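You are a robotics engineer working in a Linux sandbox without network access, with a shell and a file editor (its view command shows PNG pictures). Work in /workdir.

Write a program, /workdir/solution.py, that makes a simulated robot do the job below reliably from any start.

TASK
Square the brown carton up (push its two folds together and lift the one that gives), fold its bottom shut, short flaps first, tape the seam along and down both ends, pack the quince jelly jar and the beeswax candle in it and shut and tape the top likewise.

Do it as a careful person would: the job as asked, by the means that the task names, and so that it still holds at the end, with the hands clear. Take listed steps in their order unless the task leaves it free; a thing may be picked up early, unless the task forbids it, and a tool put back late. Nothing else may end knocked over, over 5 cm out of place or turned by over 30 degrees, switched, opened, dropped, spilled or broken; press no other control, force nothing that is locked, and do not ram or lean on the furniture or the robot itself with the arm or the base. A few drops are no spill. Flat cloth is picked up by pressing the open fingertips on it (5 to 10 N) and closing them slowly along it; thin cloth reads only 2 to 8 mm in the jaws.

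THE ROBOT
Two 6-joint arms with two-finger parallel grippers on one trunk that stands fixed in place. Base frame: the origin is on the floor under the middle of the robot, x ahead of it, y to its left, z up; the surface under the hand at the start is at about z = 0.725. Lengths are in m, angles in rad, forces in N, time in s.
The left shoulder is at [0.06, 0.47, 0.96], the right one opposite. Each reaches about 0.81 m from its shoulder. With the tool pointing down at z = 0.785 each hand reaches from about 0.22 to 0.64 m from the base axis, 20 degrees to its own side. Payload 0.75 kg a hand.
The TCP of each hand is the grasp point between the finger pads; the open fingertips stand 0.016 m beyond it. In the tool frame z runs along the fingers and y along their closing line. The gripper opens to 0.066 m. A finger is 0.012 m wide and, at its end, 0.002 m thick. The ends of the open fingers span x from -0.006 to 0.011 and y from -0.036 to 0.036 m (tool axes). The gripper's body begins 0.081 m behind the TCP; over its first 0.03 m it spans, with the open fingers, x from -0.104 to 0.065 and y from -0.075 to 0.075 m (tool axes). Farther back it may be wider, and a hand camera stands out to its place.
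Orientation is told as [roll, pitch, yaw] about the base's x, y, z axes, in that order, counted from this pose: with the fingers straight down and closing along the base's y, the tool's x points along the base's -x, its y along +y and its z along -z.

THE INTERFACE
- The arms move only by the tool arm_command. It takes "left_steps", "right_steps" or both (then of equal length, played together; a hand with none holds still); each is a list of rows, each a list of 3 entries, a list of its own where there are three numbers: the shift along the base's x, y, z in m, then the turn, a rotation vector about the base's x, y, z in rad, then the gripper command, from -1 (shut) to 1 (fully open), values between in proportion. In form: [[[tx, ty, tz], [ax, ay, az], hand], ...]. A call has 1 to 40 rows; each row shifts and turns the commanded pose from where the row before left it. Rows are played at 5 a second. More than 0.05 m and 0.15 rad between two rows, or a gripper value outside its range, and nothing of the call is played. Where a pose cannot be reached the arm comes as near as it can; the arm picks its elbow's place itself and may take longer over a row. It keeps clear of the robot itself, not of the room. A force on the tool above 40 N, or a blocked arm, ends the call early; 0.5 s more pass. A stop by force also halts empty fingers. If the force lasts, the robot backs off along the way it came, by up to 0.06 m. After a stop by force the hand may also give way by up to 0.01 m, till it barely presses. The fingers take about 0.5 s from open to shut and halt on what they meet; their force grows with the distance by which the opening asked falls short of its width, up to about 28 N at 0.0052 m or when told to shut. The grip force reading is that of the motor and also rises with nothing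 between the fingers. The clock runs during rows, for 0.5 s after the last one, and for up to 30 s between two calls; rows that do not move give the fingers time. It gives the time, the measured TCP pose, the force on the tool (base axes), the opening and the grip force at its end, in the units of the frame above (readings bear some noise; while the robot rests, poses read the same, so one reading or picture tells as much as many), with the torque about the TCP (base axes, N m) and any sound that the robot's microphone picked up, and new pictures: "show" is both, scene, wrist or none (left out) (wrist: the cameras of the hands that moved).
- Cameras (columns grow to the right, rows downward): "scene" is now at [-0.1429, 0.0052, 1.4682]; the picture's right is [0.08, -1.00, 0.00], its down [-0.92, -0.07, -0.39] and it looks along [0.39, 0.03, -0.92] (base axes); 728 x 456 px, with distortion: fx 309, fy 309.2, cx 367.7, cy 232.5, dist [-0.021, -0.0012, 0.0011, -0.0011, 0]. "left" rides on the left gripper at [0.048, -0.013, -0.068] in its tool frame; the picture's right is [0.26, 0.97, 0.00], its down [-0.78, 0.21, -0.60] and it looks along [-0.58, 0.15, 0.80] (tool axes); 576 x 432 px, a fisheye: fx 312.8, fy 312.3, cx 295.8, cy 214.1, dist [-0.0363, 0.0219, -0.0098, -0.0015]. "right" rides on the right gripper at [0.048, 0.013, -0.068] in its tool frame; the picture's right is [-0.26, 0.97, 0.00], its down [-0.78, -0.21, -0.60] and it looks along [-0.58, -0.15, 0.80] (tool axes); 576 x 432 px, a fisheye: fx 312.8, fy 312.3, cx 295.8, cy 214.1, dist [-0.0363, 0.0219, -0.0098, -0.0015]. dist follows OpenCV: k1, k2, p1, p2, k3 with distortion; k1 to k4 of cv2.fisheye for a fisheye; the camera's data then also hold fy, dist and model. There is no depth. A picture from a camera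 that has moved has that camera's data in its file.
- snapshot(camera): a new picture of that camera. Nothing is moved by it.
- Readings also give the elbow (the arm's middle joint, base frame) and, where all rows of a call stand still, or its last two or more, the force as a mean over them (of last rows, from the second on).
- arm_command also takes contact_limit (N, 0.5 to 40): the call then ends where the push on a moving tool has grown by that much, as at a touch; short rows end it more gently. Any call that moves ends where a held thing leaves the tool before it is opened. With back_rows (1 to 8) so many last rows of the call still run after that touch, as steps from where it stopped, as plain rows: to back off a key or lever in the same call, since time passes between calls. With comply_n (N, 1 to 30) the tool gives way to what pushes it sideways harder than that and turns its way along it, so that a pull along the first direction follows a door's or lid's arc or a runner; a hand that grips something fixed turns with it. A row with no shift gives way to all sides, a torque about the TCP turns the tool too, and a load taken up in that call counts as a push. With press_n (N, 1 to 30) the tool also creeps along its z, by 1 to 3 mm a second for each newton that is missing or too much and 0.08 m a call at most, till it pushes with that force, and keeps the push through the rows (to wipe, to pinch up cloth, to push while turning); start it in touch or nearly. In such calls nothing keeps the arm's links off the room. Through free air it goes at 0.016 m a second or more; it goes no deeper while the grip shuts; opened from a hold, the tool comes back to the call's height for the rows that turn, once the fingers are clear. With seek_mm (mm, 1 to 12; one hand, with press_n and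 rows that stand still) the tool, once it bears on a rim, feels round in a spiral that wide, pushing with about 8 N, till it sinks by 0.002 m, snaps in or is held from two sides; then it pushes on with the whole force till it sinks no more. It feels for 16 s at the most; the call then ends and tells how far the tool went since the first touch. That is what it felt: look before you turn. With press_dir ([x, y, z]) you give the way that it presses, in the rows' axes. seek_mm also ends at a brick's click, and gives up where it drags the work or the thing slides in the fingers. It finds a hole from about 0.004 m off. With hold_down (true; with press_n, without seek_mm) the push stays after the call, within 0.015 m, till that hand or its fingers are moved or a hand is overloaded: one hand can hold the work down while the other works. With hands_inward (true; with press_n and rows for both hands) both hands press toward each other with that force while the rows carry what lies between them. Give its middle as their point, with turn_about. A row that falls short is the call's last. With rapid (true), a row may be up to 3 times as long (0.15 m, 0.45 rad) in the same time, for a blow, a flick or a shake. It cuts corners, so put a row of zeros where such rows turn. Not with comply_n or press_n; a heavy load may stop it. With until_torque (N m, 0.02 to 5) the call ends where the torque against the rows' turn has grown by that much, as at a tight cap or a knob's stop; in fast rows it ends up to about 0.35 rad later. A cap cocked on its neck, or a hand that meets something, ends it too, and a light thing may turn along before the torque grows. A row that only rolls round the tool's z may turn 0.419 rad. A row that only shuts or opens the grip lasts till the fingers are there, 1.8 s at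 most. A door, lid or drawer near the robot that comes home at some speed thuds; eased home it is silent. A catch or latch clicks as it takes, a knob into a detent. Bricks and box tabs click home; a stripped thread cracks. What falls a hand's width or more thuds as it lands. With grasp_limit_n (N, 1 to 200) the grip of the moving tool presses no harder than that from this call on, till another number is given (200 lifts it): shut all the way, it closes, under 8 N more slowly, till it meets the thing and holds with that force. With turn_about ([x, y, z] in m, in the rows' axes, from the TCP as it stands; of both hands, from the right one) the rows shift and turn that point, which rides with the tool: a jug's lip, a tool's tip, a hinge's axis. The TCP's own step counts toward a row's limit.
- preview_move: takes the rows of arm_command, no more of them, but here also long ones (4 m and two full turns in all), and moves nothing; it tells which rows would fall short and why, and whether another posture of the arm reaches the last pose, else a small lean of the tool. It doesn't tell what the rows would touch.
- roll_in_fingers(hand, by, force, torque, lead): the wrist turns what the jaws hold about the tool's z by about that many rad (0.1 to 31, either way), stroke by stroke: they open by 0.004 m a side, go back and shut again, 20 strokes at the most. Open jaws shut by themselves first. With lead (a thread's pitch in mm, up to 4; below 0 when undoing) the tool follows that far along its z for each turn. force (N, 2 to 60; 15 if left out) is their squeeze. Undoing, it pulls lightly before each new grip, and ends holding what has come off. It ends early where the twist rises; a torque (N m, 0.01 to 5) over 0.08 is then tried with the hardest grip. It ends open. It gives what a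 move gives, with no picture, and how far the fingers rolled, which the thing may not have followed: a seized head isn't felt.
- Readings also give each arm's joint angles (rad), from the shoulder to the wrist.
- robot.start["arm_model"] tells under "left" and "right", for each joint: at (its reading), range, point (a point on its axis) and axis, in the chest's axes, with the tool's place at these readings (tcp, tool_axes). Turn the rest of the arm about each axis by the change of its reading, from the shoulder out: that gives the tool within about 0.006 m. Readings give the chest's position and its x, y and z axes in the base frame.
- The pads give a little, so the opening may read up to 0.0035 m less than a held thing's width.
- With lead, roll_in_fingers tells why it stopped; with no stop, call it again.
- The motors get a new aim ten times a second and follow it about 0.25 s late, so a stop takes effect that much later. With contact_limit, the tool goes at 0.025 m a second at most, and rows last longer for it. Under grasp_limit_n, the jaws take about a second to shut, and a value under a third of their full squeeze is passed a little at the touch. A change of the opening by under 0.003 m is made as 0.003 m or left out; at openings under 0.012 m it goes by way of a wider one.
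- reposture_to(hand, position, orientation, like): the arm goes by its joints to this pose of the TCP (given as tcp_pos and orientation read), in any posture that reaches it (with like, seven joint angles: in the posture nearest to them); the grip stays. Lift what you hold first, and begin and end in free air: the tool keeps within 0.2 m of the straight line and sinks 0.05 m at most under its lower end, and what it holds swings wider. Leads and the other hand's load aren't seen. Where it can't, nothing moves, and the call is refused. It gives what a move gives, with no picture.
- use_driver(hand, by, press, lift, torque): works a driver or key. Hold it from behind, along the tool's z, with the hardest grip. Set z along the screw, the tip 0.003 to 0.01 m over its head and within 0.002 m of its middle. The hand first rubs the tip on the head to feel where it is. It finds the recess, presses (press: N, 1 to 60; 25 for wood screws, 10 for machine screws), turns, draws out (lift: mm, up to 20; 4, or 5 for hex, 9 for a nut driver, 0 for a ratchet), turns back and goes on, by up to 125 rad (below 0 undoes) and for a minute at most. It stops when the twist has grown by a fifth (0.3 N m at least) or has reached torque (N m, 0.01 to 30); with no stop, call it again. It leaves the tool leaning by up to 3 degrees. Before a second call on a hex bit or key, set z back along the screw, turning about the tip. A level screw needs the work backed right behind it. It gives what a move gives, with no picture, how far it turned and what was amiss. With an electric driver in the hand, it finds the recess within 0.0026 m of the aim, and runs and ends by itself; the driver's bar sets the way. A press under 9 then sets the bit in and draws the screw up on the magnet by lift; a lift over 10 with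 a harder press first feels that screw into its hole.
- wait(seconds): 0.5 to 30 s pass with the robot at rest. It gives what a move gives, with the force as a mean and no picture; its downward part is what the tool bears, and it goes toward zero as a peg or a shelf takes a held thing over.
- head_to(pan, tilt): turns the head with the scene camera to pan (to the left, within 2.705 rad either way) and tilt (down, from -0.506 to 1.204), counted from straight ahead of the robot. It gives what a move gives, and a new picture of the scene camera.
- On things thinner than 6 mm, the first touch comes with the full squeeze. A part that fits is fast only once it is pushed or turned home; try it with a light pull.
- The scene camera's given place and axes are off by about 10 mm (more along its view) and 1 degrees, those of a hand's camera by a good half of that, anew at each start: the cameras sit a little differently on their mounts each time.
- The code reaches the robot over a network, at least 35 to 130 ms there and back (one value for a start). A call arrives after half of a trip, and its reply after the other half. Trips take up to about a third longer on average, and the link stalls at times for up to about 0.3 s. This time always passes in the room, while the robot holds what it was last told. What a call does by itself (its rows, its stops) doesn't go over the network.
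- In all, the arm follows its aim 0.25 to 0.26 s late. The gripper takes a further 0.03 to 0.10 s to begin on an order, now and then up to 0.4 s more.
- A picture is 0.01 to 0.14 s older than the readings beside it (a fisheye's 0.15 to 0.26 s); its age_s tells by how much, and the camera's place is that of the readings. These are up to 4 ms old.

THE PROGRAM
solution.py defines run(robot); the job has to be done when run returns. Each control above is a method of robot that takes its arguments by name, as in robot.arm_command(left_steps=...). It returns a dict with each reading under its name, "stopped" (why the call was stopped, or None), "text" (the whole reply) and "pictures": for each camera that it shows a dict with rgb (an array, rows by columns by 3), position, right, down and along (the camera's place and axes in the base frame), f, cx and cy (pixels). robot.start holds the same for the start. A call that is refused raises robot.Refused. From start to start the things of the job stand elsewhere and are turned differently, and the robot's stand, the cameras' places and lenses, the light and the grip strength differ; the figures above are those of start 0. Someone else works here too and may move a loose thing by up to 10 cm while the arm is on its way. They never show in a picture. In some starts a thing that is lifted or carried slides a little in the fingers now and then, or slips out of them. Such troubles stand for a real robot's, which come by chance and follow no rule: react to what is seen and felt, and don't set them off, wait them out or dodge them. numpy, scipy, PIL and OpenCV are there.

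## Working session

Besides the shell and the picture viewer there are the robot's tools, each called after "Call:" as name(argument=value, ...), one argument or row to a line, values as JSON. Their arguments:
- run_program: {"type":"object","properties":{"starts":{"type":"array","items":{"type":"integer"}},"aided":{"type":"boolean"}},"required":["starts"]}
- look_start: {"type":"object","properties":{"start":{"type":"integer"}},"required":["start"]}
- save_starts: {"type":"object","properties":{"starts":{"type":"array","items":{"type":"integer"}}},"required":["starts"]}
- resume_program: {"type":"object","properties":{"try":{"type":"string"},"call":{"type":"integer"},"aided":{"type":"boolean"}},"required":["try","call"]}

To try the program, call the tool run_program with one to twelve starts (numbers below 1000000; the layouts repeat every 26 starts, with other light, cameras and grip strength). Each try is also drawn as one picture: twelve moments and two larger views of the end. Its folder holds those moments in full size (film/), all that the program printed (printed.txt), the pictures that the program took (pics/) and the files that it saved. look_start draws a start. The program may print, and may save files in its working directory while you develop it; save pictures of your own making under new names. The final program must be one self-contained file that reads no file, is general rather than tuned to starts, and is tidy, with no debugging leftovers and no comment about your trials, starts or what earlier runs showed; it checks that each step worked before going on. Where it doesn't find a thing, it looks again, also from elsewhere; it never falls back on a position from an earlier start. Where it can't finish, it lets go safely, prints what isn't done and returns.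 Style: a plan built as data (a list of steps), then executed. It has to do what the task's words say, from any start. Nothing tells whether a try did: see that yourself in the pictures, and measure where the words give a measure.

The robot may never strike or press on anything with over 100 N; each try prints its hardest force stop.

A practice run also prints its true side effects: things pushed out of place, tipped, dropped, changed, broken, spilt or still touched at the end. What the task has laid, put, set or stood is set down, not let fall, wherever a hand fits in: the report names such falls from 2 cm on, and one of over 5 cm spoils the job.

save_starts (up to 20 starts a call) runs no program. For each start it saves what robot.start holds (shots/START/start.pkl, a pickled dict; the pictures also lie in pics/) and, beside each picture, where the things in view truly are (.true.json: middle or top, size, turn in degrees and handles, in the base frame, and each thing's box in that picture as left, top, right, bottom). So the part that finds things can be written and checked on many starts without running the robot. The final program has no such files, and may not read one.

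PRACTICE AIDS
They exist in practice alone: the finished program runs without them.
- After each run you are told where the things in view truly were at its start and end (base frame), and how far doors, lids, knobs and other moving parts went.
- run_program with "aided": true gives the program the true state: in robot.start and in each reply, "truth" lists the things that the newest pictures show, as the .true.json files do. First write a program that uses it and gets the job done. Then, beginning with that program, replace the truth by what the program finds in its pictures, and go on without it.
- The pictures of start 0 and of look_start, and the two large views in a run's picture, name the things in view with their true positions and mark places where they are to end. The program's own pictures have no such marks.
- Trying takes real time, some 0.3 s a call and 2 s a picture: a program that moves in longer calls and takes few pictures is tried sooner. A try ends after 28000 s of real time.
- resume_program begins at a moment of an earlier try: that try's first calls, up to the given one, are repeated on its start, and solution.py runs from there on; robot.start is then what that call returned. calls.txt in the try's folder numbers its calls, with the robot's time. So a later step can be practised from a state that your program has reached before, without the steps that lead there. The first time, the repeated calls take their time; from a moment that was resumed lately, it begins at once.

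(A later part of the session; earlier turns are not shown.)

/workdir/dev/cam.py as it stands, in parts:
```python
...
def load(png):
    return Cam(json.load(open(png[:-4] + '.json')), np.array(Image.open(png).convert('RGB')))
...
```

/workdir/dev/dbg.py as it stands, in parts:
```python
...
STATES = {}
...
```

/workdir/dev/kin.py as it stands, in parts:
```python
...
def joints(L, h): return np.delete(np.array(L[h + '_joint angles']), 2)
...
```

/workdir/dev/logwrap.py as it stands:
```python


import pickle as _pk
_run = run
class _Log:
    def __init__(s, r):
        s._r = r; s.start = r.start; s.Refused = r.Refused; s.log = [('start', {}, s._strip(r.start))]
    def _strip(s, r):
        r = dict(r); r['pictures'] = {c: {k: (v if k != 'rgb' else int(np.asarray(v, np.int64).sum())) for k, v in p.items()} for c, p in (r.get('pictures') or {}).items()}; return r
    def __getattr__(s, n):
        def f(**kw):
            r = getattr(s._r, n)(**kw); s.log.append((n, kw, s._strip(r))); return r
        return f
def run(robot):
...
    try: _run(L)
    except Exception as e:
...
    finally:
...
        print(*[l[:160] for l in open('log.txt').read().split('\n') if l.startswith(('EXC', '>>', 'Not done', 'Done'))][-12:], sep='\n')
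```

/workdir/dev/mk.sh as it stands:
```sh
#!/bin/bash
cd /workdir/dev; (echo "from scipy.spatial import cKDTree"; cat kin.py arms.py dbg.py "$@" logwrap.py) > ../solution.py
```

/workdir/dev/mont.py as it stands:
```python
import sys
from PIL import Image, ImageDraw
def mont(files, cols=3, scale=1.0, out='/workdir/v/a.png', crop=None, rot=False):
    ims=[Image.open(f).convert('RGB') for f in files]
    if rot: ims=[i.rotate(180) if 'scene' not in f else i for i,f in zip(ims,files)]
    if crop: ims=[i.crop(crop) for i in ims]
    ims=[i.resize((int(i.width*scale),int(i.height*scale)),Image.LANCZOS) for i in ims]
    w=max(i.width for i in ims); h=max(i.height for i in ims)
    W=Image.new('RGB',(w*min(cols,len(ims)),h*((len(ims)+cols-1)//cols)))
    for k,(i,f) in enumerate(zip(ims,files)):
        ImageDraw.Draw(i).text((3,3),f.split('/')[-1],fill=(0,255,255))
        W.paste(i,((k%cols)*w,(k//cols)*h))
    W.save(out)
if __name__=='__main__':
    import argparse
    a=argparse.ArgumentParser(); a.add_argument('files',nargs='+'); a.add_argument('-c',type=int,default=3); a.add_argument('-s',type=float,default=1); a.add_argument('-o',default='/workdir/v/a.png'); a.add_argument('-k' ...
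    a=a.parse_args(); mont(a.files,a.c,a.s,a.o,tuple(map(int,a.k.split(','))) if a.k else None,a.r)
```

Call:
run_program(
  starts=[2,4,7,12],
  aided=true,
)

```text
start 2: the program crashed; ended at 95 s after 63 calls; force stops 0; side effects: none; picture: runs/074_start2/film.png
truly, at the start (base frame, m): brown carton middle [0.407, 0.024, 0.727], turned -120.0 degrees; quince jelly jar middle [0.427, 0.318, 0.763], turned -79.0 degrees; brown carton inside top [0.368, 0.046, 0.793], turned -120.0 degrees; beeswax candle middle [0.339, 0.301, 0.76], turned 11.0 degrees; gift tray middle [0.383, 0.31, 0.732], turned -79.0 degrees; brown carton back bottom flap middle [0.27, -0.047, 0.735], turned to 0.0 degrees (shut 90.0, open 0.0); brown carton back wall middle [0.343, -0.089, 0.735], turned to 178.0 degrees (shut 90.0, open 0.0); brown carton front bottom flap middle [0.334, 0.066, 0.727], turned to 0.0 degrees (shut 90.0, open 0.0); brown carton left bottom flap middle [0.355, 0.094, 0.733], turned to 0.0 degrees (shut 90.0, open 0.0); brown carton left wall middle [0.425, 0.055, 0.733], turned to 2.0 degrees (shut 90.0, open 0.0); brown carton back top flap middle [0.416, -0.13, 0.735], turned to 0.0 degrees (shut 90.0, open 0.0); brown carton front top flap middle [0.48, -0.017, 0.727], turned to 0.0 degrees (shut 90.0, open 0.0); brown carton left top flap middle [0.494, 0.015, 0.733], turned to 0.0 degrees (shut 90.0, open 0.0)
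truly, at the end (base frame, m): brown carton middle [0.486, 0.051, 0.727], turned -81.0 degrees; quince jelly jar middle [0.427, 0.318, 0.763], turned -79.0 degrees; brown carton inside top [0.442, 0.044, 0.793], turned -81.0 degrees; beeswax candle middle [0.339, 0.301, 0.76], turned 11.0 degrees; brown carton left bottom flap middle [0.395, 0.119, 0.791], turned to 1.4 degrees (shut 90.0, open 0.0); brown carton right bottom flap middle [0.425, -0.082, 0.789], turned to -1.3 degrees (shut 90.0, open 0.0); brown carton front bottom flap middle [0.403, 0.039, 0.727], turned to 1.2 degrees (shut 90.0, open 0.0); brown carton left wall middle [0.474, 0.131, 0.791], turned to 71.4 degrees (shut 90.0, open 0.0); brown carton back bottom flap middle [0.409, -0.002, 0.854], turned to 0.0 degrees (shut 90.0, open 0.0); brown carton right wall middle [0.504, -0.07, 0.79], turned to 71.4 degrees (shut 90.0, open 0.0); gift tray middle [0.383, 0.31, 0.732], turned -79.0 degrees; brown carton left top flap middle [0.553, 0.143, 0.791], turned to 0.0 degrees (shut 90.0, open 0.0); brown carton back wall middle [0.492, 0.01, 0.854], turned to 108.6 degrees (shut 90.0, open 0.0); brown carton front top flap middle [0.569, 0.064, 0.727], turned to 0.1 degrees (shut 90.0, open 0.0); brown carton right top flap middle [0.583, -0.058, 0.79], turned to -0.0 degrees (shut 90.0, open 0.0); brown carton back top flap middle [0.575, 0.023, 0.854], turned to 0.0 degrees (shut 90.0, open 0.0)
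truly, parts that move: brown carton back bottom flap turns from 90 (shut) to 0 (open) degrees: 0 at the start, 0 to 0 on the way, 0 at the end; brown carton back wall turns from 90 (shut) to 0 (open) degrees: 178 at the start, 55.5 to 178 on the way, 108.6 at the end; brown carton front bottom flap turns from 90 (shut) to 0 (open) degrees: 0 at the start, -0.1 to 1.2 on the way, 1.2 at the end; brown carton left bottom flap turns from 90 (shut) to 0 (open) degrees: 0 at the start, 0 to 3.2 on the way, 1.4 at the end; brown carton left wall turns from 90 (shut) to 0 (open) degrees: 2 at the start, 2 to 124.5 on the way, 71.4 at the end; brown carton back top flap turns from 90 (shut) to 0 (open) degrees: 0 at the start, 0 to 0 on the way, 0 at the end; brown carton front top flap turns from 90 (shut) to 0 (open) degrees: 0 at the start, 0 to 0.1 on the way, 0.1 at the end; brown carton left top flap turns from 90 (shut) to 0 (open) degrees: 0 at the start, 0 to 0 on the way, 0 at the end
   TRUE wall 34 b[0 0 0 0] t[0 ? 0 0] ton [0.447, 0.041, 0.728] y-93.0 t1
0.01099645109549574
rolled l t 57.5 p [0.445 0.154 0.741] e [-6. -4. -0.] [-0.  1. -2.] F [-0.8, 3.4, -0.8] op 0.0
rolled r t 57.5 p [ 0.442 -0.091  0.868] e [ 3. -0. -1.] [-0. -0.  0.] F [-2.0, -5.9, 2.8] op 0.0661
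   TRUE wall 67 b[0 0 0 0] t[0 ? 0 0] ton [0.441, 0.044, 0.732] y-91.0 t3
up l t 60.6 p [0.443 0.151 0.742] e [-8. -7. -0.] [-0.  1. -2.] F [-0.6, 2.3, -0.6] op 0.0
up r t 60.6 p [ 0.44  -0.006  0.877] e [-3.  6. -3.] [ 0. -0.  1.] F [-1.9, -4.2, 3.7] op 0.0658
   TRUE wall 108 b[0 0 0 0] t[0 0 0 0] ton [0.437, 0.041, 0.733] y-93.0 t4
up l t 62.3 p [0.444 0.154 0.741] e [-7. -4. -1.] [-0.  1. -2.] F [-1.8, 3.4, 0.0] op 0.0
up r t 62.3 p [0.442 0.022 0.865] e [-2.  2. -5.] [-0.  0.  1.] F [-3.8, -5.4, 2.9] op 0.0661
   TRUE wall 124 b[0 0 0 0] t[0 0 0 0] ton [0.437, 0.038, 0.735] y-93.0 t5
   TRUE wall 71 b[0 0 0 0] t[0 ? 0 0] ton [0.441, 0.036, 0.727] y-91.0 t0
   carton lying [0.441 0.015 0.79 ] yaw -91.1 angle 70.8 [ 0. -0.  0.  0.]
==== STEP stand inverted t 75.9
   TRUE wall 71 b[0 ? 0 0] t[0 ? 0 0] ton [0.441, 0.036, 0.727] y-91.0 t0
   carton lying [0.441 0.015 0.79 ] yaw -91.1 angle 70.8 [ 0. -0.  0.  0.]
pinch l t 94.5 p [0.346 0.122 0.773] e [ 1. -1. -2.] [-0.  0. -0.] F [0.2, 0.6, 1.2] op 0.0
pinch r t 94.5 p [ 0.344 -0.08   0.774] e [ 2.  0. -0.] [-1. -0.  0.] F [-0.3, -1.4, 0.8] op 0.0
   TRUE wall 71 b[1 -1 1 0] t[0 ? 0 0] ton [0.486, 0.051, 0.727] y-81.0 t0
Traceback (most recent call last):
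  File "solution.py", line 981, in run
    try: _run(L)
         ~~~~^^^
  File "solution.py", line 965, in run
    play(robot, ['begin', 'square', ('stand', 'inverted')] + TAPE + ['straighten', 'lay_down', ('stand', 'upright'), ('pack', 'quince jelly jar', 1), ('pack', 'beeswax candle', -1), 'rest'] + TAPE + ['rest', 'look'])
    ~~~~^^^^^^^^^^^^^^^^^^^^^^^^^^^^^^^^^^^^^^^^^^^^^^^^^^^^^^^^^^^^^^^^^^^^^^^^^^^^^^^^^^^^^^^^^^^^^^^^^^^^^^^^^^^^^^^^^^^^^^^^^^^^^^^^^^^^^^^^^^^^^^^^^^^^^^^^^^^^^^^^^^^^^^^^^^^^^^^^^^^^^^^^^^^^^^^^^^^^^^^^^^^^^^^^
  File "solution.py", line 307, in play
    getattr(j, name)(*args)
    ~~~~~~~~~~~~~~~~^^^^^^^
  File "solution.py", line 655, in stand
    raise Trouble('the flaps were missed')
<run_path>.Trouble: the flaps were missed

start 4: the program crashed; ended at 238 s after 177 calls; force stops 0; side effects: gift tray was pushed out of place; gift carton left bottom is still touched; picture: runs/074_start4/film.png
truly, at the start (base frame, m): brown carton middle [0.389, 0.033, 0.727], turned -124.0 degrees; quince jelly jar middle [0.434, 0.303, 0.763], turned -93.0 degrees; brown carton inside top [0.352, 0.058, 0.793], turned -124.0 degrees; beeswax candle middle [0.344, 0.308, 0.76], turned -3.0 degrees; brown carton back wall middle [0.315, -0.074, 0.735], turned to 178.0 degrees (shut 90.0, open 0.0); brown carton left wall middle [0.409, 0.062, 0.733], turned to 2.0 degrees (shut 90.0, open 0.0); brown carton back bottom flap middle [0.246, -0.027, 0.735], turned to 0.0 degrees (shut 90.0, open 0.0); brown carton back top flap middle [0.384, -0.122, 0.735], turned to 0.0 degrees (shut 90.0, open 0.0); brown carton front bottom flap middle [0.32, 0.08, 0.727], turned to 0.0 degrees (shut 90.0, open 0.0); brown carton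 front top flap middle [0.458, -0.015, 0.727], turned to 0.0 degrees (shut 90.0, open 0.0); brown carton left bottom flap middle [0.343, 0.107, 0.733], turned to 0.0 degrees (shut 90.0, open 0.0); brown carton left top flap middle [0.474, 0.017, 0.733], turned to 0.0 degrees (shut 90.0, open 0.0); gift tray middle [0.389, 0.306, 0.732], turned -93.0 degrees; green tape gun middle [0.381, -0.32, 0.754], turned 25.0 degrees; carton leaflet middle [0.741, -0.002, 0.858], turned -86.0 degrees
truly, at the end (base frame, m): brown carton middle [0.52, 0.189, 0.727], turned -96.0 degrees; quince jelly jar middle [0.441, 0.362, 0.763], turned -91.0 degrees; brown carton inside top [0.476, 0.193, 0.793], turned -96.0 degrees; beeswax candle middle [0.35, 0.361, 0.76], turned 3.0 degrees; brown carton front bottom flap middle [0.437, 0.197, 0.727], turned to 0.1 degrees (shut 90.0, open 0.0); brown carton left bottom flap middle [0.444, 0.235, 0.749], turned to 1.1 degrees (shut 90.0, open 0.0); brown carton right bottom flap middle [0.424, 0.035, 0.746], turned to 0.4 degrees (shut 90.0, open 0.0); brown carton back bottom flap middle [0.424, 0.074, 0.769], turned to -0.0 degrees (shut 90.0, open 0.0); brown carton left wall middle [0.524, 0.227, 0.75], turned to 17.2 degrees (shut 90.0, open 0.0); brown carton back wall middle [0.507, 0.065, 0.769], turned to 162.8 degrees (shut 90.0, open 0.0); brown carton right wall middle [0.503, 0.027, 0.746], turned to 17.2 degrees (shut 90.0, open 0.0); brown carton left top flap middle [0.603, 0.219, 0.75], turned to 0.0 degrees (shut 90.0, open 0.0); brown carton front top flap middle [0.603, 0.18, 0.727], turned to 0.0 degrees (shut 90.0, open 0.0); gift tray middle [0.396, 0.382, 0.732], turned -87.0 degrees; brown carton back top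 flap middle [0.591, 0.057, 0.769], turned to 0.0 degrees (shut 90.0, open 0.0); brown carton right top flap middle [0.583, 0.019, 0.746], turned to -0.0 degrees (shut 90.0, open 0.0)
truly, parts that move: brown carton back wall turns from 90 (shut) to 0 (open) degrees: 178 at the start, 48.4 to 178 on the way, 162.8 at the end; brown carton left wall turns from 90 (shut) to 0 (open) degrees: 2 at the start, 2 to 131.6 on the way, 17.2 at the end; brown carton back bottom flap turns from 90 (shut) to 0 (open) degrees: 0 at the start, 0 to 1.4 on the way, -0 at the end; brown carton back top flap turns from 90 (shut) to 0 (open) degrees: 0 at the start, 0 to 0 on the way, 0 at the end; brown carton front bottom flap turns from 90 (shut) to 0 (open) degrees: 0 at the start, 0 to 6.3 on the way, 0.1 at the end; brown carton front top flap turns from 90 (shut) to 0 (open) degrees: 0 at the start, 0 to 0.2 on the way, 0 at the end; brown carton left bottom flap turns from 90 (shut) to 0 (open) degrees: 0 at the start, -0.1 to 1.1 on the way, 1.1 at the end; brown carton left top flap turns from 90 (shut) to 0 (open) degrees: 0 at the start, 0 to 0 on the way, 0 at the end
 -0 0 0] t[0 ? 0 0] ton [0.482, 0.077, 0.727] y-104.0 t0
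0.010853663138656766
rolled l t 197.9 p [0.508 0.185 0.739] e [ 0. -5. -0.] [-1.  1. -2.] F [-1.8, 4.8, -0.3] op 0.0
rolled r t 197.9 p [ 0.452 -0.048  0.871] e [7. 2. 2.] [ 0. -1. -0.] F [-3.3, -6.9, 6.1] op 0.066
   TRUE wall 68 b[0 -0 0 0] t[0 ? 0 0] ton [0.479, 0.078, 0.732] y-103.0 t3
up l t 201.0 p [0.503 0.178 0.74 ] e [ -4. -12.   0.] [-1.  1. -2.] F [-1.0, 1.6, -0.7] op 0.0
up r t 201.0 p [0.464 0.036 0.879] e [ 0. 10. -1.] [ 0. -1.  0.] F [-2.4, -4.3, 5.5] op 0.0657
   TRUE wall 111 b[0 -0 0 0] t[0 0 0 0] ton [0.472, 0.071, 0.733] y-104.0 t4
up l t 202.7 p [0.506 0.184 0.74 ] e [-1. -6.  1.] [-1.  1. -2.] F [-0.5, 4.5, -0.2] op 0.0
up r t 202.7 p [0.469 0.064 0.865] e [-1.  7. -5.] [ 0. -0.  0.] F [-0.4, -2.4, 4.9] op 0.066
   TRUE wall 131 b[0 -0 0 0] t[0 0 0 0] ton [0.469, 0.064, 0.736] y-105.0 t6
   TRUE wall 74 b[0 -0 0 0] t[0 0 0 0] ton [0.469, 0.065, 0.727] y-104.0 t0
   carton lying [0.464 0.047 0.791] yaw -104.5 angle 73.7 [ 0. -0.  0.  0.]
==== STEP stand inverted t 216.2
   TRUE wall 74 b[0 -0 0 0] t[0 0 0 0] ton [0.469, 0.065, 0.727] y-104.0 t0
   carton lying [0.464 0.047 0.791] yaw -104.5 angle 73.7 [ 0. -0.  0.  0.]
pinch l t 237.6 p [0.397 0.168 0.78 ] e [ 0. -6.  5.] [-0. -1. -1.] F [0.4, -1.4, 0.2] op 0.0
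pinch r t 237.6 p [ 0.346 -0.025  0.774] e [-0. -2. -1.] [-0. -0.  0.] F [-0.5, -0.5, 1.1] op 0.0
   TRUE wall 17 b[1 0 0 0] t[0 ? 0 0] ton [0.52, 0.189, 0.727] y-96.0 t0
Traceback (most recent call last):
  File "solution.py", line 981, in run
    try: _run(L)
         ~~~~^^^
  File "solution.py", line 965, in run
    play(robot, ['begin', 'square', ('stand', 'inverted')] + TAPE + ['straighten', 'lay_down', ('stand', 'upright'), ('pack', 'quince jelly jar', 1), ('pack', 'beeswax candle', -1), 'rest'] + TAPE + ['rest', 'look'])
    ~~~~^^^^^^^^^^^^^^^^^^^^^^^^^^^^^^^^^^^^^^^^^^^^^^^^^^^^^^^^^^^^^^^^^^^^^^^^^^^^^^^^^^^^^^^^^^^^^^^^^^^^^^^^^^^^^^^^^^^^^^^^^^^^^^^^^^^^^^^^^^^^^^^^^^^^^^^^^^^^^^^^^^^^^^^^^^^^^^^^^^^^^^^^^^^^^^^^^^^^^^^^^^^^^^^^
  File "solution.py", line 307, in play
    getattr(j, name)(*args)
    ~~~~~~~~~~~~~~~~^^^^^^^
  File "solution.py", line 655, in stand
    raise Trouble('the flaps were missed')
<run_path>.Trouble: the flaps were missed

start 7: the program crashed; ended at 253 s after 160 calls; force stops 0; side effects: gift carton back bottom is still touched; gift carton front bottom is still touched; gift tape gun is still touched; picture: runs/074_start7/film.png
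truly, at the start (base frame, m): brown carton middle [0.4, 0.05, 0.727], turned -94.0 degrees; quince jelly jar middle [0.427, 0.293, 0.763], turned -106.0 degrees; brown carton inside top [0.355, 0.053, 0.793], turned -94.0 degrees; beeswax candle middle [0.341, 0.319, 0.76], turned -16.0 degrees; brown carton back bottom flap middle [0.307, -0.074, 0.735], turned to 0.0 degrees (shut 90.0, open 0.0); brown carton front bottom flap middle [0.316, 0.056, 0.727], turned to 0.0 degrees (shut 90.0, open 0.0); brown carton left bottom flap middle [0.322, 0.091, 0.733], turned to 0.0 degrees (shut 90.0, open 0.0); brown carton back wall middle [0.391, -0.079, 0.735], turned to 178.0 degrees (shut 90.0, open 0.0); brown carton left wall middle [0.402, 0.085, 0.733], turned to 2.0 degrees (shut 90.0, open 0.0); gift tray middle [0.384, 0.306, 0.732], turned -106.0 degrees; brown carton back top flap middle [0.475, -0.085, 0.735], turned to 0.0 degrees (shut 90.0, open 0.0); brown carton front top flap middle [0.483, 0.045, 0.727], turned to 0.0 degrees (shut 90.0, open 0.0); brown carton left top flap middle [0.482, 0.08, 0.733], turned to 0.0 degrees (shut 90.0, open 0.0); green tape gun middle [0.345, -0.382, 0.754], turned 6.0 degrees
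truly, at the end (base frame, m): brown carton middle [0.375, -0.098, 0.841], turned -32.0 degrees; quince jelly jar middle [0.427, 0.293, 0.763], turned -106.0 degrees; beeswax candle middle [0.341, 0.319, 0.76], turned -16.0 degrees; brown carton left bottom flap middle [0.352, -0.007, 0.875], turned to 112.8 degrees (shut 90.0, open 0.0); brown carton left wall middle [0.327, 0.011, 0.841], turned to 86.8 degrees (shut 90.0, open 0.0); brown carton front bottom flap middle [0.392, -0.07, 0.892], turned to 89.7 degrees (shut 90.0, open 0.0); brown carton back bottom flap middle [0.434, -0.017, 0.893], turned to 89.1 degrees (shut 90.0, open 0.0); green tape gun middle [0.587, -0.14, 0.976], turned -180.0 degrees; brown carton back wall middle [0.452, 0.011, 0.841], turned to 93.2 degrees (shut 90.0, open 0.0); brown carton right bottom flap middle [0.474, -0.08, 0.876], turned to 112.5 degrees (shut 90.0, open 0.0); brown carton left top flap middle [0.327, 0.011, 0.762], turned to 0.0 degrees (shut 90.0, open 0.0); brown carton front top flap middle [0.375, -0.098, 0.758], turned to 0.6 degrees (shut 90.0, open 0.0); brown carton back top flap middle [0.451, 0.01, 0.758], turned to 2.4 degrees (shut 90.0, open 0.0); brown carton right wall middle [0.499, -0.098, 0.841], turned to 86.8 degrees (shut 90.0, open 0.0); carton leaflet middle [0.734, 0.05, 0.858], turned -85.0 degrees; gift tray middle [0.384, 0.306, 0.732], turned -106.0 degrees
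truly, parts that move: brown carton back bottom flap turns from 90 (shut) to 0 (open) degrees: 0 at the start, -0.5 to 91.1 on the way, 89.1 at the end; brown carton front bottom flap turns from 90 (shut) to 0 (open) degrees: 0 at the start, -0.5 to 91.2 on the way, 89.7 at the end; brown carton left bottom flap turns from 90 (shut) to 0 (open) degrees: 0 at the start, 0 to 172 on the way, 112.8 at the end; brown carton back wall turns from 90 (shut) to 0 (open) degrees: 178 at the start, 56.9 to 178 on the way, 93.2 at the end; brown carton left wall turns from 90 (shut) to 0 (open) degrees: 2 at the start, 2 to 123.1 on the way, 86.8 at the end; brown carton back top flap turns from 90 (shut) to 0 (open) degrees: 0 at the start, -0.4 to 8.3 on the way, 2.4 at the end; brown carton front top flap turns from 90 (shut) to 0 (open) degrees: 0 at the start, -4.6 to 3.6 on the way, 0.6 at the end; brown carton left top flap turns from 90 (shut) to 0 (open) degrees: 0 at the start, 0 to 0.1 on the way, 0 at the end
ll 87 b[113 ? 91 91] t[0 ? 1 2] ton [0.375, -0.099, 0.842] y-32.0 t90
   carton inverted [ 0.413 -0.045  0.842] yaw -31.9 angle 86.8 [113. 100.  91.  91.]
==== STEP take_gun t 215.9
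grip r t 235.0 p [ 0.286 -0.405  0.746] e [-2. -1. -1.] [0. 0. 0.] F [0.3, 0.0, -0.8] op 0.022
   gun seen True off [  7.   8. -21.] [0.  9.4 0. ]
==== STEP tape_far_end t 246.3
   STOP stopped in row 1 (right hand): the arm was blocked; the commanded pose is now the measured one
Traceback (most recent call last):
  File "solution.py", line 981, in run
    try: _run(L)
         ~~~~^^^
  File "solution.py", line 965, in run
    play(robot, ['begin', 'square', ('stand', 'inverted')] + TAPE + ['straighten', 'lay_down', ('stand', 'upright'), ('pack', 'quince jelly jar', 1), ('pack', 'beeswax candle', -1), 'rest'] + TAPE + ['rest', 'look'])
    ~~~~^^^^^^^^^^^^^^^^^^^^^^^^^^^^^^^^^^^^^^^^^^^^^^^^^^^^^^^^^^^^^^^^^^^^^^^^^^^^^^^^^^^^^^^^^^^^^^^^^^^^^^^^^^^^^^^^^^^^^^^^^^^^^^^^^^^^^^^^^^^^^^^^^^^^^^^^^^^^^^^^^^^^^^^^^^^^^^^^^^^^^^^^^^^^^^^^^^^^^^^^^^^^^^^^
  File "solution.py", line 307, in play
    getattr(j, name)(*args)
    ~~~~~~~~~~~~~~~~^^^^^^^
  File "solution.py", line 858, in tape_far_end
    self.lay(3, box.on_end(1, .039), box.on_end(1, .004), -box.u, -8)
    ~~~~~~~~^^^^^^^^^^^^^^^^^^^^^^^^^^^^^^^^^^^^^^^^^^^^^^^^^^^^^^^^^
  File "solution.py", line 850, in lay
    if self.roll(start + shift - back * along, end + shift, into, lean, force, enough) >= pieces:
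       ~~~~~~~~~^^^^^^^^^^^^^^^^^^^^^^^^^^^^^^^^^^^^^^^^^^^^^^^^^^^^^^^^^^^^^^^^^^^^^^
  File "solution.py", line 818, in roll
    arms.place(self.gun_at(np.r_[off[:2], max(off[2], self.carton.on_seam(0, .008)[2])], lean), .004, step=.015, turn=.07)
    ~~~~~~~~~~^^^^^^^^^^^^^^^^^^^^^^^^^^^^^^^^^^^^^^^^^^^^^^^^^^^^^^^^^^^^^^^^^^^^^^^^^^^^^^^^^^^^^^^^^^^^^^^^^^^^^^^^^^^^
  File "solution.py", line 202, in place
    self.settle(ways, within)
    ~~~~~~~~~~~^^^^^^^^^^^^^^
  File "solution.py", line 198, in settle
    self.move({h: self.goal[h] for h in off}, keep_trim=True)
    ~~~~~~~~~^^^^^^^^^^^^^^^^^^^^^^^^^^^^^^^^^^^^^^^^^^^^^^^^
  File "solution.py", line 181, in move
    raise Trouble(why)
<run_path>.Trouble: stopped in row 1 (right hand): the arm was blocked; the commanded pose is now the measured one

start 12: the program crashed; ended at 160 s after 111 calls; force stops 0; side effects: gift carton left bottom is still touched; gift carton right bottom is still touched; picture: runs/074_start12/film.png
truly, at the start (base frame, m): brown carton middle [0.407, 0.033, 0.727], turned -97.0 degrees; quince jelly jar middle [0.436, 0.315, 0.763], turned -101.0 degrees; brown carton inside top [0.363, 0.039, 0.793], turned -97.0 degrees; beeswax candle middle [0.348, 0.332, 0.76], turned -11.0 degrees; gift tray middle [0.392, 0.323, 0.732], turned -101.0 degrees; brown carton back bottom flap middle [0.308, -0.085, 0.735], turned to 0.0 degrees (shut 90.0, open 0.0); brown carton front bottom flap middle [0.324, 0.044, 0.727], turned to 0.0 degrees (shut 90.0, open 0.0); brown carton left bottom flap middle [0.333, 0.078, 0.733], turned to 0.0 degrees (shut 90.0, open 0.0); brown carton back wall middle [0.391, -0.096, 0.735], turned to 178.0 degrees (shut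 90.0, open 0.0); brown carton left wall middle [0.412, 0.068, 0.733], turned to 2.0 degrees (shut 90.0, open 0.0); brown carton back top flap middle [0.474, -0.107, 0.735], turned to 0.0 degrees (shut 90.0, open 0.0); brown carton front top flap middle [0.49, 0.022, 0.727], turned to 0.0 degrees (shut 90.0, open 0.0); brown carton left top flap middle [0.491, 0.058, 0.733], turned to 0.0 degrees (shut 90.0, open 0.0); green tape gun middle [0.342, -0.318, 0.754], turned 1.0 degrees
truly, at the end (base frame, m): brown carton middle [0.375, -0.104, 0.841], turned -31.0 degrees; quince jelly jar middle [0.436, 0.315, 0.763], turned -101.0 degrees; brown carton inside top [0.41, -0.047, 0.886], turned -31.0 degrees; beeswax candle middle [0.348, 0.332, 0.76], turned -11.0 degrees; brown carton right bottom flap middle [0.484, -0.09, 0.862], turned to 141.9 degrees (shut 90.0, open 0.0); brown carton left bottom flap middle [0.344, -0.009, 0.863], turned to 139.9 degrees (shut 90.0, open 0.0); brown carton right wall middle [0.501, -0.102, 0.841], turned to 86.1 degrees (shut 90.0, open 0.0); brown carton left wall middle [0.326, 0.004, 0.841], turned to 86.1 degrees (shut 90.0, open 0.0); brown carton right top flap middle [0.5, -0.102, 0.762], turned to -0.0 degrees (shut 90.0, open 0.0); brown carton left top flap middle [0.326, 0.004, 0.762], turned to 0.0 degrees (shut 90.0, open 0.0); brown carton back wall middle [0.452, 0.006, 0.841], turned to 93.9 degrees (shut 90.0, open 0.0); brown carton back bottom flap middle [0.452, 0.006, 0.925], turned to -0.7 degrees (shut 90.0, open 0.0); brown carton front bottom flap middle [0.375, -0.104, 0.925], turned to -0.4 degrees (shut 90.0, open 0.0); brown carton back top flap middle [0.452, 0.006, 0.758], turned to -0.2 degrees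 (shut 90.0, open 0.0); brown carton front top flap middle [0.375, -0.104, 0.758], turned to -0.3 degrees (shut 90.0, open 0.0); carton leaflet middle [0.732, 0.005, 0.858], turned -99.0 degrees
truly, parts that move: brown carton back bottom flap turns from 90 (shut) to 0 (open) degrees: 0 at the start, -0.7 to 0.6 on the way, -0.7 at the end; brown carton front bottom flap turns from 90 (shut) to 0 (open) degrees: 0 at the start, -0.4 to 2.5 on the way, -0.4 at the end; brown carton left bottom flap turns from 90 (shut) to 0 (open) degrees: 0 at the start, -0.8 to 172 on the way, 139.9 at the end; brown carton back wall turns from 90 (shut) to 0 (open) degrees: 178 at the start, 56.7 to 178 on the way, 93.9 at the end; brown carton left wall turns from 90 (shut) to 0 (open) degrees: 2 at the start, 2 to 123.3 on the way, 86.1 at the end; brown carton back top flap turns from 90 (shut) to 0 (open) degrees: 0 at the start, -0.2 to 2.2 on the way, -0.2 at the end; brown carton front top flap turns from 90 (shut) to 0 (open) degrees: 0 at the start, -0.3 to 2.6 on the way, -0.3 at the end; brown carton left top flap turns from 90 (shut) to 0 (open) degrees: 0 at the start, 0 to 0 on the way, 0 at the end
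1] y-86.0 t90
   carton inverted [ 0.341 -0.004  0.841] yaw -86.0 angle 84.3 [-1.  0.  1.  1.]
in l t 145.6 p [0.347 0.095 0.875] e [ 1.  2. -1.] [ 0.  0. -0.] F [1.1, 0.0, 3.4] op 0.0659
in r t 145.6 p [ 0.361 -0.102  0.873] e [ 1. -3. -3.] [-0.  1. -1.] F [-0.5, -0.1, 2.0] op 0.0659
   TRUE wall 87 b[124 129 -0 -1] t[0 0 2 2] ton [0.277, -0.007, 0.841] y-86.0 t90
   STOP stopped in row 2 (right hand): the held thing left the tool; the commanded pose is now the measured one
creased l t 152.8 p [0.347 0.096 0.874] e [ 2.  3. -0.] [ 0. -0. -0.] F [-0.1, 1.3, 0.5] op 0.0066
creased r t 152.8 p [ 0.364 -0.106  0.871] e [ 5. -5. -0.] [-0. -0. -0.] F [0.3, -3.2, -0.6] op 0.007
   TRUE wall 88 b[172 172 -0 -1] t[0 0 1 2] ton [0.28, -0.012, 0.842] y-85.0 t90
carried l t 157.6 p [0.332 0.013 0.874] e [-2. -2.  2.] [ 1. -1. -1.] F [-3.2, 3.7, 13.6] op 0.0062
carried r t 157.6 p [ 0.505 -0.093  0.871] e [-1.  1.  1.] [ 0.  1. -1.] F [2.3, 1.8, 6.1] op 0.007
   TRUE wall 87 b[172 172 -0 -1] t[0 0 -0 -0] ton [0.375, -0.104, 0.841] y-31.0 t90
Traceback (most recent call last):
  File "solution.py", line 981, in run
    try: _run(L)
         ~~~~^^^
  File "solution.py", line 965, in run
    play(robot, ['begin', 'square', ('stand', 'inverted')] + TAPE + ['straighten', 'lay_down', ('stand', 'upright'), ('pack', 'quince jelly jar', 1), ('pack', 'beeswax candle', -1), 'rest'] + TAPE + ['rest', 'look'])
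    ~~~~^^^^^^^^^^^^^^^^^^^^^^^^^^^^^^^^^^^^^^^^^^^^^^^^^^^^^^^^^^^^^^^^^^^^^^^^^^^^^^^^^^^^^^^^^^^^^^^^^^^^^^^^^^^^^^^^^^^^^^^^^^^^^^^^^^^^^^^^^^^^^^^^^^^^^^^^^^^^^^^^^^^^^^^^^^^^^^^^^^^^^^^^^^^^^^^^^^^^^^^^^^^^^^^^
  File "solution.py", line 307, in play
    getattr(j, name)(*args)
    ~~~~~~~~~~~~~~~~^^^^^^^
  File "solution.py", line 698, in fold_short
    arms.move({h: [arms.goal[h].moved(.02 * Z, grip=.7), eased(h, arms.goal[h].moved(.11 * Z))] for h in HANDS}, step=.015)
    ~~~~~~~~~^^^^^^^^^^^^^^^^^^^^^^^^^^^^^^^^^^^^^^^^^^^^^^^^^^^^^^^^^^^^^^^^^^^^^^^^^^^^^^^^^^^^^^^^^^^^^^^^^^^^^^^^^^^^^^
  File "solution.py", line 169, in move
    q = nearest_joints(h, way, q)
  File "solution.py", line 95, in nearest_joints
    raise Trouble(f'the {hand} hand cannot reach {np.round(way.p, 3)}')
<run_path>.Trouble: the right hand cannot reach [ 0.506 -0.094  0.889]
```

```bash
cd /workdir/dev; cat > p.sh <<'E'
#!/bin/bash
# p.sh RUN [pattern] : printed output, shortened
f=$(ls -d /workdir/runs/$1* | head -1); g=$f/log.txt; [ -f $g ] || g=$f/printed.txt; cat $g | sed 's/  */ /g; s/np.float64//g' | cut -c1-${W:-150} | grep -E "${2:-.}"
E
python3 - <<'E'
s=open('logwrap.py').read()
i=s.index('def run(robot):')
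s=s[:i]+'''def run(robot):
    import sys, traceback
    L = _Log(robot); mock = getattr(robot, 'mock', False) is True
    if mock: return _run(L)
    out = sys.stdout; sys.stdout = open('log.txt', 'w', buffering=1); note = ''
    try: _run(L)
    except Exception as e:
        note = 'EXC %r at %s' % (e, ' '.join(f'{f.name}:{f.lineno}' for f in traceback.extract_tb(e.__traceback__)[2:])); print(note)
    finally:
        sys.stdout = out; _pk.dump(L.log, open('log.pkl', 'wb')); _pk.dump(STATES, open('states.pkl', 'wb'))
        print(*[l[:160] for l in open('log.txt').read().split('\\n') if l.startswith(('EXC', '>>', 'Not done', 'Done'))][-12:], sep='\\n')
'''
open('logwrap.py','w').write(s)
E
./p.sh 074_start2 'carton|STEP|STOP|ready|pressed' ; echo; ./p.sh 074_start4 'carton|STEP|STOP|^7 |^14|^25|^35|TRUE wall|left' | cut -c1-110 | head -70
```

```text
==== STEP begin t 0.0
 carton lying [ 0.375 -0.032 0.731] yaw -119.4 angle 2.0 [0. 0. 0. 0.]
==== STEP square t 12.1
 carton lying [ 0.375 -0.032 0.731] yaw -119.4 angle 2.0 [0. 0. 0. 0.]
 STOP stopped in row 7 (left hand): the force on the tool changed by as much as was asked; the commanded pose now li
 STOP stopped in row 8 (right hand): the force on the tool changed by as much as was asked; the commanded pose now l
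 carton lying [ 0.442 -0.024 0.731] yaw -92.3 angle 2.0 [0. 0. 0. 0.]
 carton lying [ 0.442 -0.024 0.731] yaw -92.3 angle 2.0 [0. 0. 0. 0.]
 STOP stopped in row 8 (left hand): the force on the tool changed by as much as was asked; the commanded pose now li
 STOP stopped in row 6 (right hand): the force on the tool changed by as much as was asked; the commanded pose now l
ready l t 43.7 p [0.451 0.162 0.739] e [ 1. -0. 2.] [-0. 0. 0.] F [3.0, -2.1, -1.5] op 0.0
ready r t 43.7 p [ 0.435 -0.177 0.757] e [-2. -1. -1.] [-0. 0. -0.] F [0.6, 0.0, -2.5] op 0.0661
pressed l t 46.5 p [0.45 0.15 0.737] e [ 1. 1. -1.] [ 1. -0. 0.] F [-2.6, 6.4, 0.2] op 0.0
pressed r t 46.5 p [ 0.436 -0.163 0.756] e [-0. -1. -1.] [-1. 0. 0.] F [-3.2, -7.2, -0.2] op 0.0661
 carton lying [0.441 0.015 0.79 ] yaw -91.1 angle 70.8 [ 0. -0. 0. 0.]
==== STEP stand inverted t 75.9
 carton lying [0.441 0.015 0.79 ] yaw -91.1 angle 70.8 [ 0. -0. 0. 0.]

==== STEP begin t 0.0
 TRUE wall 2 b[0 ? 0 ?] t[? ? ? 0] ton [0.389, 0.033, 0.727] y-124.0 t0
 carton lying [ 0.352 -0.02 0.731] yaw -124.8 angle 2.0 [0. 0. 0. 0.]
==== STEP square t 12.3
 TRUE wall 2 b[0 ? 0 0] t[0 ? 0 0] ton [0.389, 0.033, 0.727] y-124.0 t0
 carton lying [ 0.352 -0.02 0.731] yaw -124.8 angle 2.0 [0. 0. 0. 0.]
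 STOP stopped in row 7 (left hand): the force on the tool changed by as much as was asked; the commanded pose 
 STOP stopped in row 8 (right hand): the force on the tool changed by as much as was asked; the commanded pose
 TRUE wall 2 b[0 ? 0 0] t[0 ? 0 0] ton [0.479, 0.073, 0.727] y-109.0 t0
 carton lying [0.458 0.012 0.731] yaw -108.6 angle 2.0 [0. 0. 0. 0.]
 TRUE wall 2 b[0 ? 0 0] t[0 ? 0 0] ton [0.479, 0.073, 0.727] y-109.0 t0
 carton lying [0.458 0.012 0.731] yaw -108.6 angle 2.0 [0. 0. 0. 0.]
 STOP stopped in row 9 (left hand): the force on the tool changed by as much as was asked; the commanded pose 
 STOP stopped in row 6 (right hand): the force on the tool changed by as much as was asked; the commanded pose
{'left': (0.7227255398570782), 'right': (0.7338178196224394)}
7 l t 49.6 p [0.479 0.107 0.743] e [-38. -67. 7.] [-1. 0. -7.] F [-3.2, 1.1, 0.2] op 0.0
7 r t 49.6 p [ 0.408 -0.089 0.78 ] e [-8. 29. 10.] [ 2. -2. 2.] F [0.9, 0.4, -1.6] op 0.066
 TRUE wall 2 b[0 ? 0 0] t[0 ? 0 0] ton [0.482, 0.081, 0.727] y-109.0 t0
 TRUE wall 2 b[0 ? 0 0] t[0 ? 0 0] ton [0.482, 0.084, 0.727] y-109.0 t0
 carton lying [0.461 0.023 0.731] yaw -108.6 angle 2.0 [0. 0. 0. 0.]
 TRUE wall 2 b[0 ? 0 0] t[0 ? 0 0] ton [0.482, 0.084, 0.727] y-109.0 t0
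 carton lying [0.461 0.023 0.731] yaw -108.6 angle 2.0 [0. 0. 0. 0.]
 STOP stopped in row 7 (left hand): the force on the tool changed by as much as was asked; the commanded pose 
 STOP stopped in row 5 (right hand): the force on the tool changed by as much as was asked; the commanded pose
 TRUE wall 2 b[0 ? 0 0] t[0 ? 0 0] ton [0.477, 0.076, 0.727] y-105.0 t0
 carton lying [0.46 0.014 0.731] yaw -105.7 angle 2.0 [0. 0. 0. 0.]
 TRUE wall 2 b[0 ? 0 0] t[0 ? 0 0] ton [0.477, 0.076, 0.727] y-105.0 t0
 carton lying [0.46 0.014 0.731] yaw -105.7 angle 2.0 [0. 0. 0. 0.]
 STOP stopped in row 9 (left hand): the force on the tool changed by as much as was asked; the commanded pose 
 STOP stopped in row 9 (right hand): the force on the tool changed by as much as was asked; the commanded pose
{'left': (0.721481637939192), 'right': (0.7349400957937907)}
7 l t 85.7 p [0.476 0.121 0.741] e [-35. -61. 6.] [-1. 0. -6.] F [-2.7, 1.5, 1.3] op 0.0
7 r t 85.7 p [ 0.414 -0.083 0.781] e [-11. 34. 9.] [ 2. -2. 3.] F [0.2, -0.5, -1.5] op 0.066
 TRUE wall 2 b[0 ? 0 0] t[0 ? 0 0] ton [0.464, 0.052, 0.727] y-104.0 t0
 TRUE wall 2 b[0 ? 0 0] t[0 ? 0 0] ton [0.464, 0.059, 0.727] y-104.0 t0
 carton lying [ 0.448 -0.003 0.731] yaw -104.5 angle 2.0 [0. 0. 0. 0.]
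 TRUE wall 2 b[0 ? 0 0] t[0 ? 0 0] ton [0.464, 0.059, 0.727] y-104.0 t0
 carton lying [ 0.448 -0.003 0.731] yaw -104.5 angle 2.0 [0. 0. 0. 0.]
 STOP stopped in row 8 (left hand): the force on the tool changed by as much as was asked; the commanded pose 
 STOP stopped in row 8 (right hand): the force on the tool changed by as much as was asked; the commanded pose
 TRUE wall 2 b[0 ? 0 0] t[0 ? 0 0] ton [0.473, 0.069, 0.727] y-105.0 t0
 carton lying [0.456 0.007 0.731] yaw -105.0 angle 2.0 [0. 0. 0. 0.]
 TRUE wall 2 b[0 ? 0 0] t[0 ? 0 0] ton [0.473, 0.069, 0.727] y-105.0 t0
 carton lying [0.456 0.007 0.731] yaw -105.0 angle 2.0 [0. 0. 0. 0.]
 STOP stopped in row 9 (left hand): the force on the tool changed by as much as was asked; the commanded pose 
 STOP stopped in row 8 (right hand): the force on the tool changed by as much as was asked; the commanded pose
{'left': (0.7229255398570782), 'right': (0.7368554528865447)}
 TRUE wall 2 b[0 ? 0 0] t[0 ? 0 0] ton [0.469, 0.055, 0.727] y-104.0 t0
 carton lying [ 0.453 -0.007 0.731] yaw -104.5 angle 2.0 [0. 0. 0. 0.]
 TRUE wall 2 b[0 ? 0 0] t[0 ? 0 0] ton [0.469, 0.055, 0.727] y-104.0 t0
 carton lying [ 0.453 -0.007 0.731] yaw -104.5 angle 2.0 [0. 0. 0. 0.]
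 STOP stopped in row 6 (left hand): the force on the tool changed by as much as was asked; the commanded pose 
 STOP stopped in row 8 (right hand): the force on the tool changed by as much as was asked; the commanded pose
 TRUE wall 2 b[0 ? 0 0] t[0 ? 0 0] ton [0.472, 0.068, 0.727] y-104.0 t0
 carton lying [0.457 0.005 0.731] yaw -103.9 angle 2.0 [0. 0. 0. 0.]
 TRUE wall 2 b[0 ? 0 0] t[0 ? 0 0] ton [0.472, 0.068, 0.727] y-104.0 t0
 carton lying [0.457 0.005 0.731] yaw -103.9 angle 2.0 [0. 0. 0. 0.]
 STOP stopped in row 9 (left hand): the force on the tool changed by as much as was asked; the commanded pose 
 STOP stopped in row 8 (right hand): the force on the tool changed by as much as was asked; the commanded pose
{'left': (0.7245253726745849), 'right': (0.7331197435197633)}
7 l t 152.9 p [0.469 0.114 0.745] e [-24. -47. 7.] [-1. -0. -5.] F [-0.8, 3.7, 4.2] op 0.0
7 r t 152.9 p [ 0.412 -0.102 0.772] e [-10. 23. 2.] [ 1. -1. 2.] F [0.3, -2.7, -4.1] op 0.066
 TRUE wall 2 b[0 ? 0 0] t[0 ? 0 0] ton [0.473, 0.093, 0.73] y-107.0 t2
 TRUE wall 2 b[0 ? 0 0] t[0 ? 0 0] ton [0.474, 0.095, 0.727] y-106.0 t0
 carton lying [0.457 0.033 0.731] yaw -105.7 angle 2.0 [0. 0. 0. 0.]
 TRUE wall 2 b[0 ? 0 0] t[0 ? 0 0] ton [0.474, 0.095, 0.727] y-106.0 t0
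 carton lying [0.457 0.033 0.731] yaw -105.7 angle 2.0 [0. 0. 0. 0.]
 STOP stopped in row 9 (left hand): the force on the tool changed by as much as was asked; the commanded pose 
 STOP stopped in row 6 (right hand): the force on the tool changed by as much as was asked; the commanded pose
 TRUE wall 2 b[0 ? 0 0] t[0 ? 0 0] ton [0.473, 0.076, 0.727] y-104.0 t0
```

View /workdir/runs/074_start4/film.png

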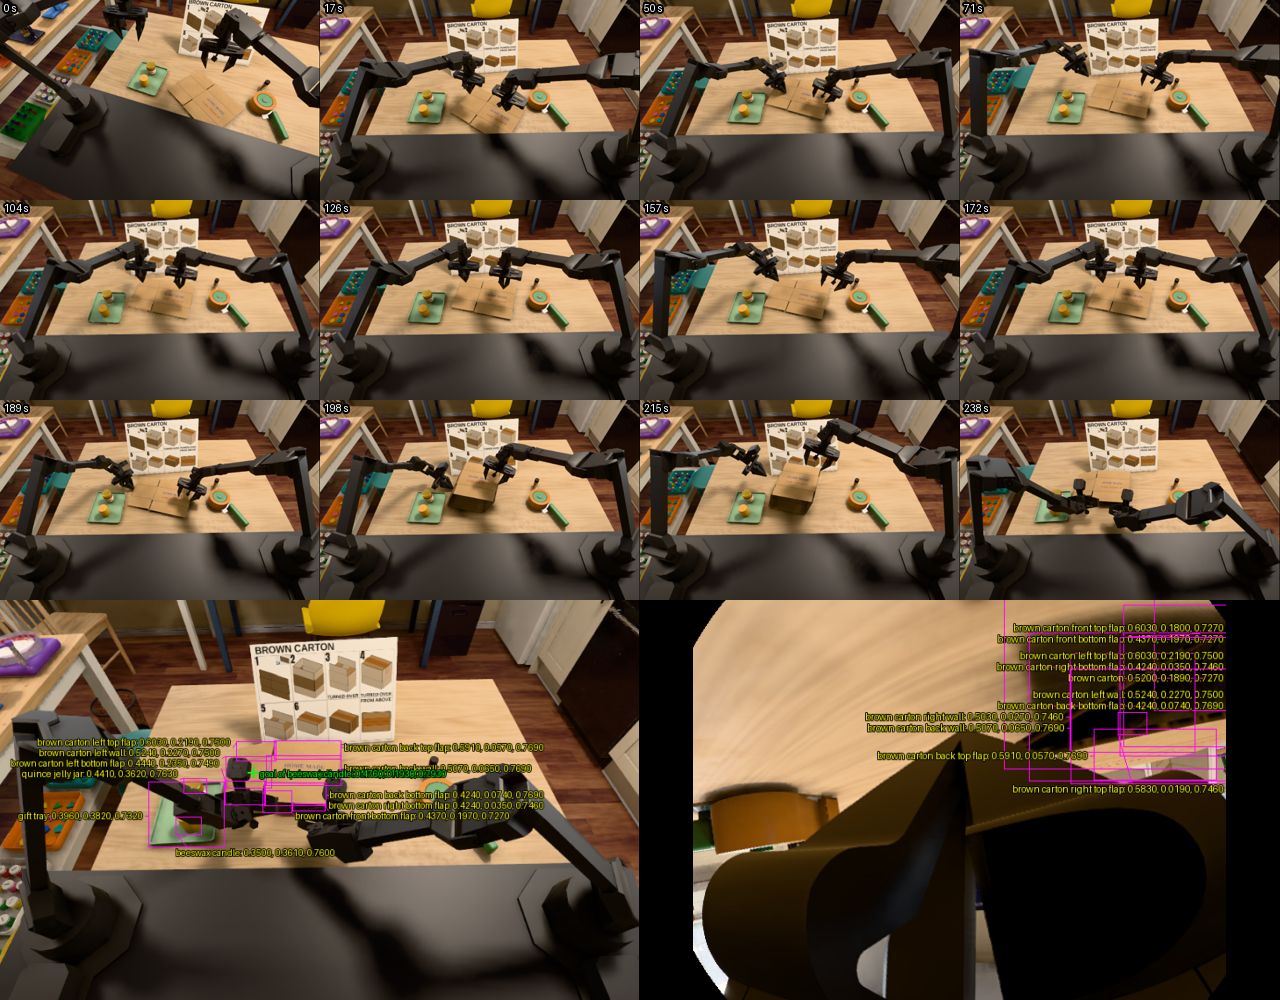

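```bash
cd /workdir/dev; ls ../runs/074_start2/film ../runs/074_start7/film | tr '\n' ' '; python3 mont.py $(ls ../runs/074_start2/pics/*scene.png | tail -2) $(ls ../runs/074_start2/film/* | sort | tail -2 | head -1) $(ls ../runs/074_start7/film/* | grep -v end | sort | tail -1) -c 2 -s 1.8 -k 180,20,580,300; python3 - <<'E'
import pickle, numpy as np
from kin import *
np.set_printoptions(precision=3, suppress=True, linewidth=200)
for r,n in (('074_start2',10),('074_start7',5)):
    L=pickle.load(open(f'/workdir/runs/{r}/log.pkl','rb'))
    for name,kw,rep in L[-n:]:
        if 'left_tcp_pos' not in rep: print(name); continue
        print(name, len(kw.get('right_steps',[])), rep['clock'], rep['left_tcp_pos'], rep['left_ft_force'], rep['right_tcp_pos'], rep['right_ft_force'], np.degrees(joints(rep,'right')).round(), rep.get('heard'))
    print(L[-1][2]['text'][:400])
E
```

```text
../runs/074_start2/film: 00_0s.png 01_10s.png 02_11s.png 03_24s.png 04_29s.png 05_44s.png 06_49s.png 07_57s.png 08_62s.png 09_75s.png 10_87s.png 11_95s.png  ../runs/074_start7/film: 00_0s.png 01_12s.png 02_45s.png 03_54s.png 04_73s.png 05_95s.png 06_127s.png 07_157s.png 08_179s.png 09_197s.png 10_224s.png 11_253s.png arm_command 21 82.5 [0.3512, 0.4174, 0.9878] [1.3, -0.7, 0.3] [0.3519, -0.4169, 0.9849] [2.9, -0.3, 0.1] [ 10. -10. 116.   1.  74.   9.] None
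arm_command 18 86.9 [0.3106, 0.1241, 0.8993] [-0.3, 1.4, 0.8] [0.3065, -0.0782, 0.8967] [-1.0, -1.5, 0.6] [ 77.  23. 106. -62.  58. 115.] None
snapshot
arm_command 3 88.3 [0.3125, 0.1253, 0.8387] [0.0, -0.2, 0.5] [0.3084, -0.0806, 0.8353] [-0.8, 1.3, 0.6] [ 76.  31. 107. -68.  54. 125.] None
arm_command 0 89.1 [0.3106, 0.1271, 0.8347] [-1.0, 2.1, 1.1] [0.3086, -0.0808, 0.8348] [-0.5, 0.0, 1.1] [ 76.  31. 107. -68.  54. 125.] None
arm_command 0 89.9 [0.3114, 0.1244, 0.8352] [-0.5, 1.0, 0.5] [0.3086, -0.0808, 0.8348] [0.2, -0.4, 0.8] [ 76.  31. 107. -68.  54. 125.] None
arm_command 5 91.5 [0.3463, 0.1205, 0.7788] [-1.3, 2.0, 3.7] [0.3433, -0.0815, 0.7743] [-0.8, -2.3, 0.9] [ 72.  41. 104. -76.  49. 133.] None
arm_command 0 92.3 [0.3467, 0.121, 0.7761] [-1.2, 1.4, 4.6] [0.3433, -0.0815, 0.7736] [-0.9, -2.4, 0.7] [ 72.  41. 104. -76.  49. 133.] None
arm_command 6 94.5 [0.3465, 0.122, 0.7726] [0.2, 0.6, 1.2] [0.3437, -0.0801, 0.7741] [-0.3, -1.4, 0.8] [ 72.  41. 104. -76.  49. 133.] None
snapshot
taken
wait 0 246.3 [0.3542, -0.0071, 0.9103] [1.5, -3.1, 11.2] [0.4571, -0.4056, 0.9894] [3.8, -2.0, -5.5] [ -12.   17.   96.   48.   89. -116.] None
arm_command 12 249.3 [0.3542, -0.0071, 0.9103] [1.3, -3.0, 11.7] [0.5413, -0.2153, 1.1028] [-3.7, -1.1, -5.3] [ 17.  19.  67.  34.  69. -42.] None
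arm_command 7 251.3 [0.3542, -0.0071, 0.9103] [1.7, -2.0, 11.9] [0.5843, -0.1237, 1.1058] [-4.6, -1.7, -6.3] [ 25.  43.  24.  27.  81. -25.] None
arm_command 1 252.0 [0.3542, -0.007, 0.9104] [1.2, -2.8, 11.5] [0.5884, -0.1215, 1.068] [16.4, 7.9, -1.7] [ 25.  42.  32.  27.  76. -29.] None
arm_command 1 253.2 [0.3541, -0.007, 0.9116] [-1.6, 2.3, 4.7] [0.5917, -0.1189, 1.0424] [0.0, 0.3, -3.1] [ 25.  42.  37.  28.  72. -30.] None
clock: 253.2
left_tcp_pos: [0.3541, -0.007, 0.9116]
left_orientation: [-0.035, 0.407, 2.52]
left_ft_force: [-1.6, 2.3, 4.7]
left_ft_torque: [-0.06, -0.05, -0.01]
left_opening: 0.0372
left_grasp_force: 1.3
left_joint angles: [1.094, 0.543, 0.0, 1.339, -0.267, 0.927, -2.538]
left_elbow: [0.1552, 0.2871, 1.186]
right_tcp_pos: [0.5917, -0.1189, 1.0424]
right_orientation: [0.231, -0.658, 0.862]
right_f
```

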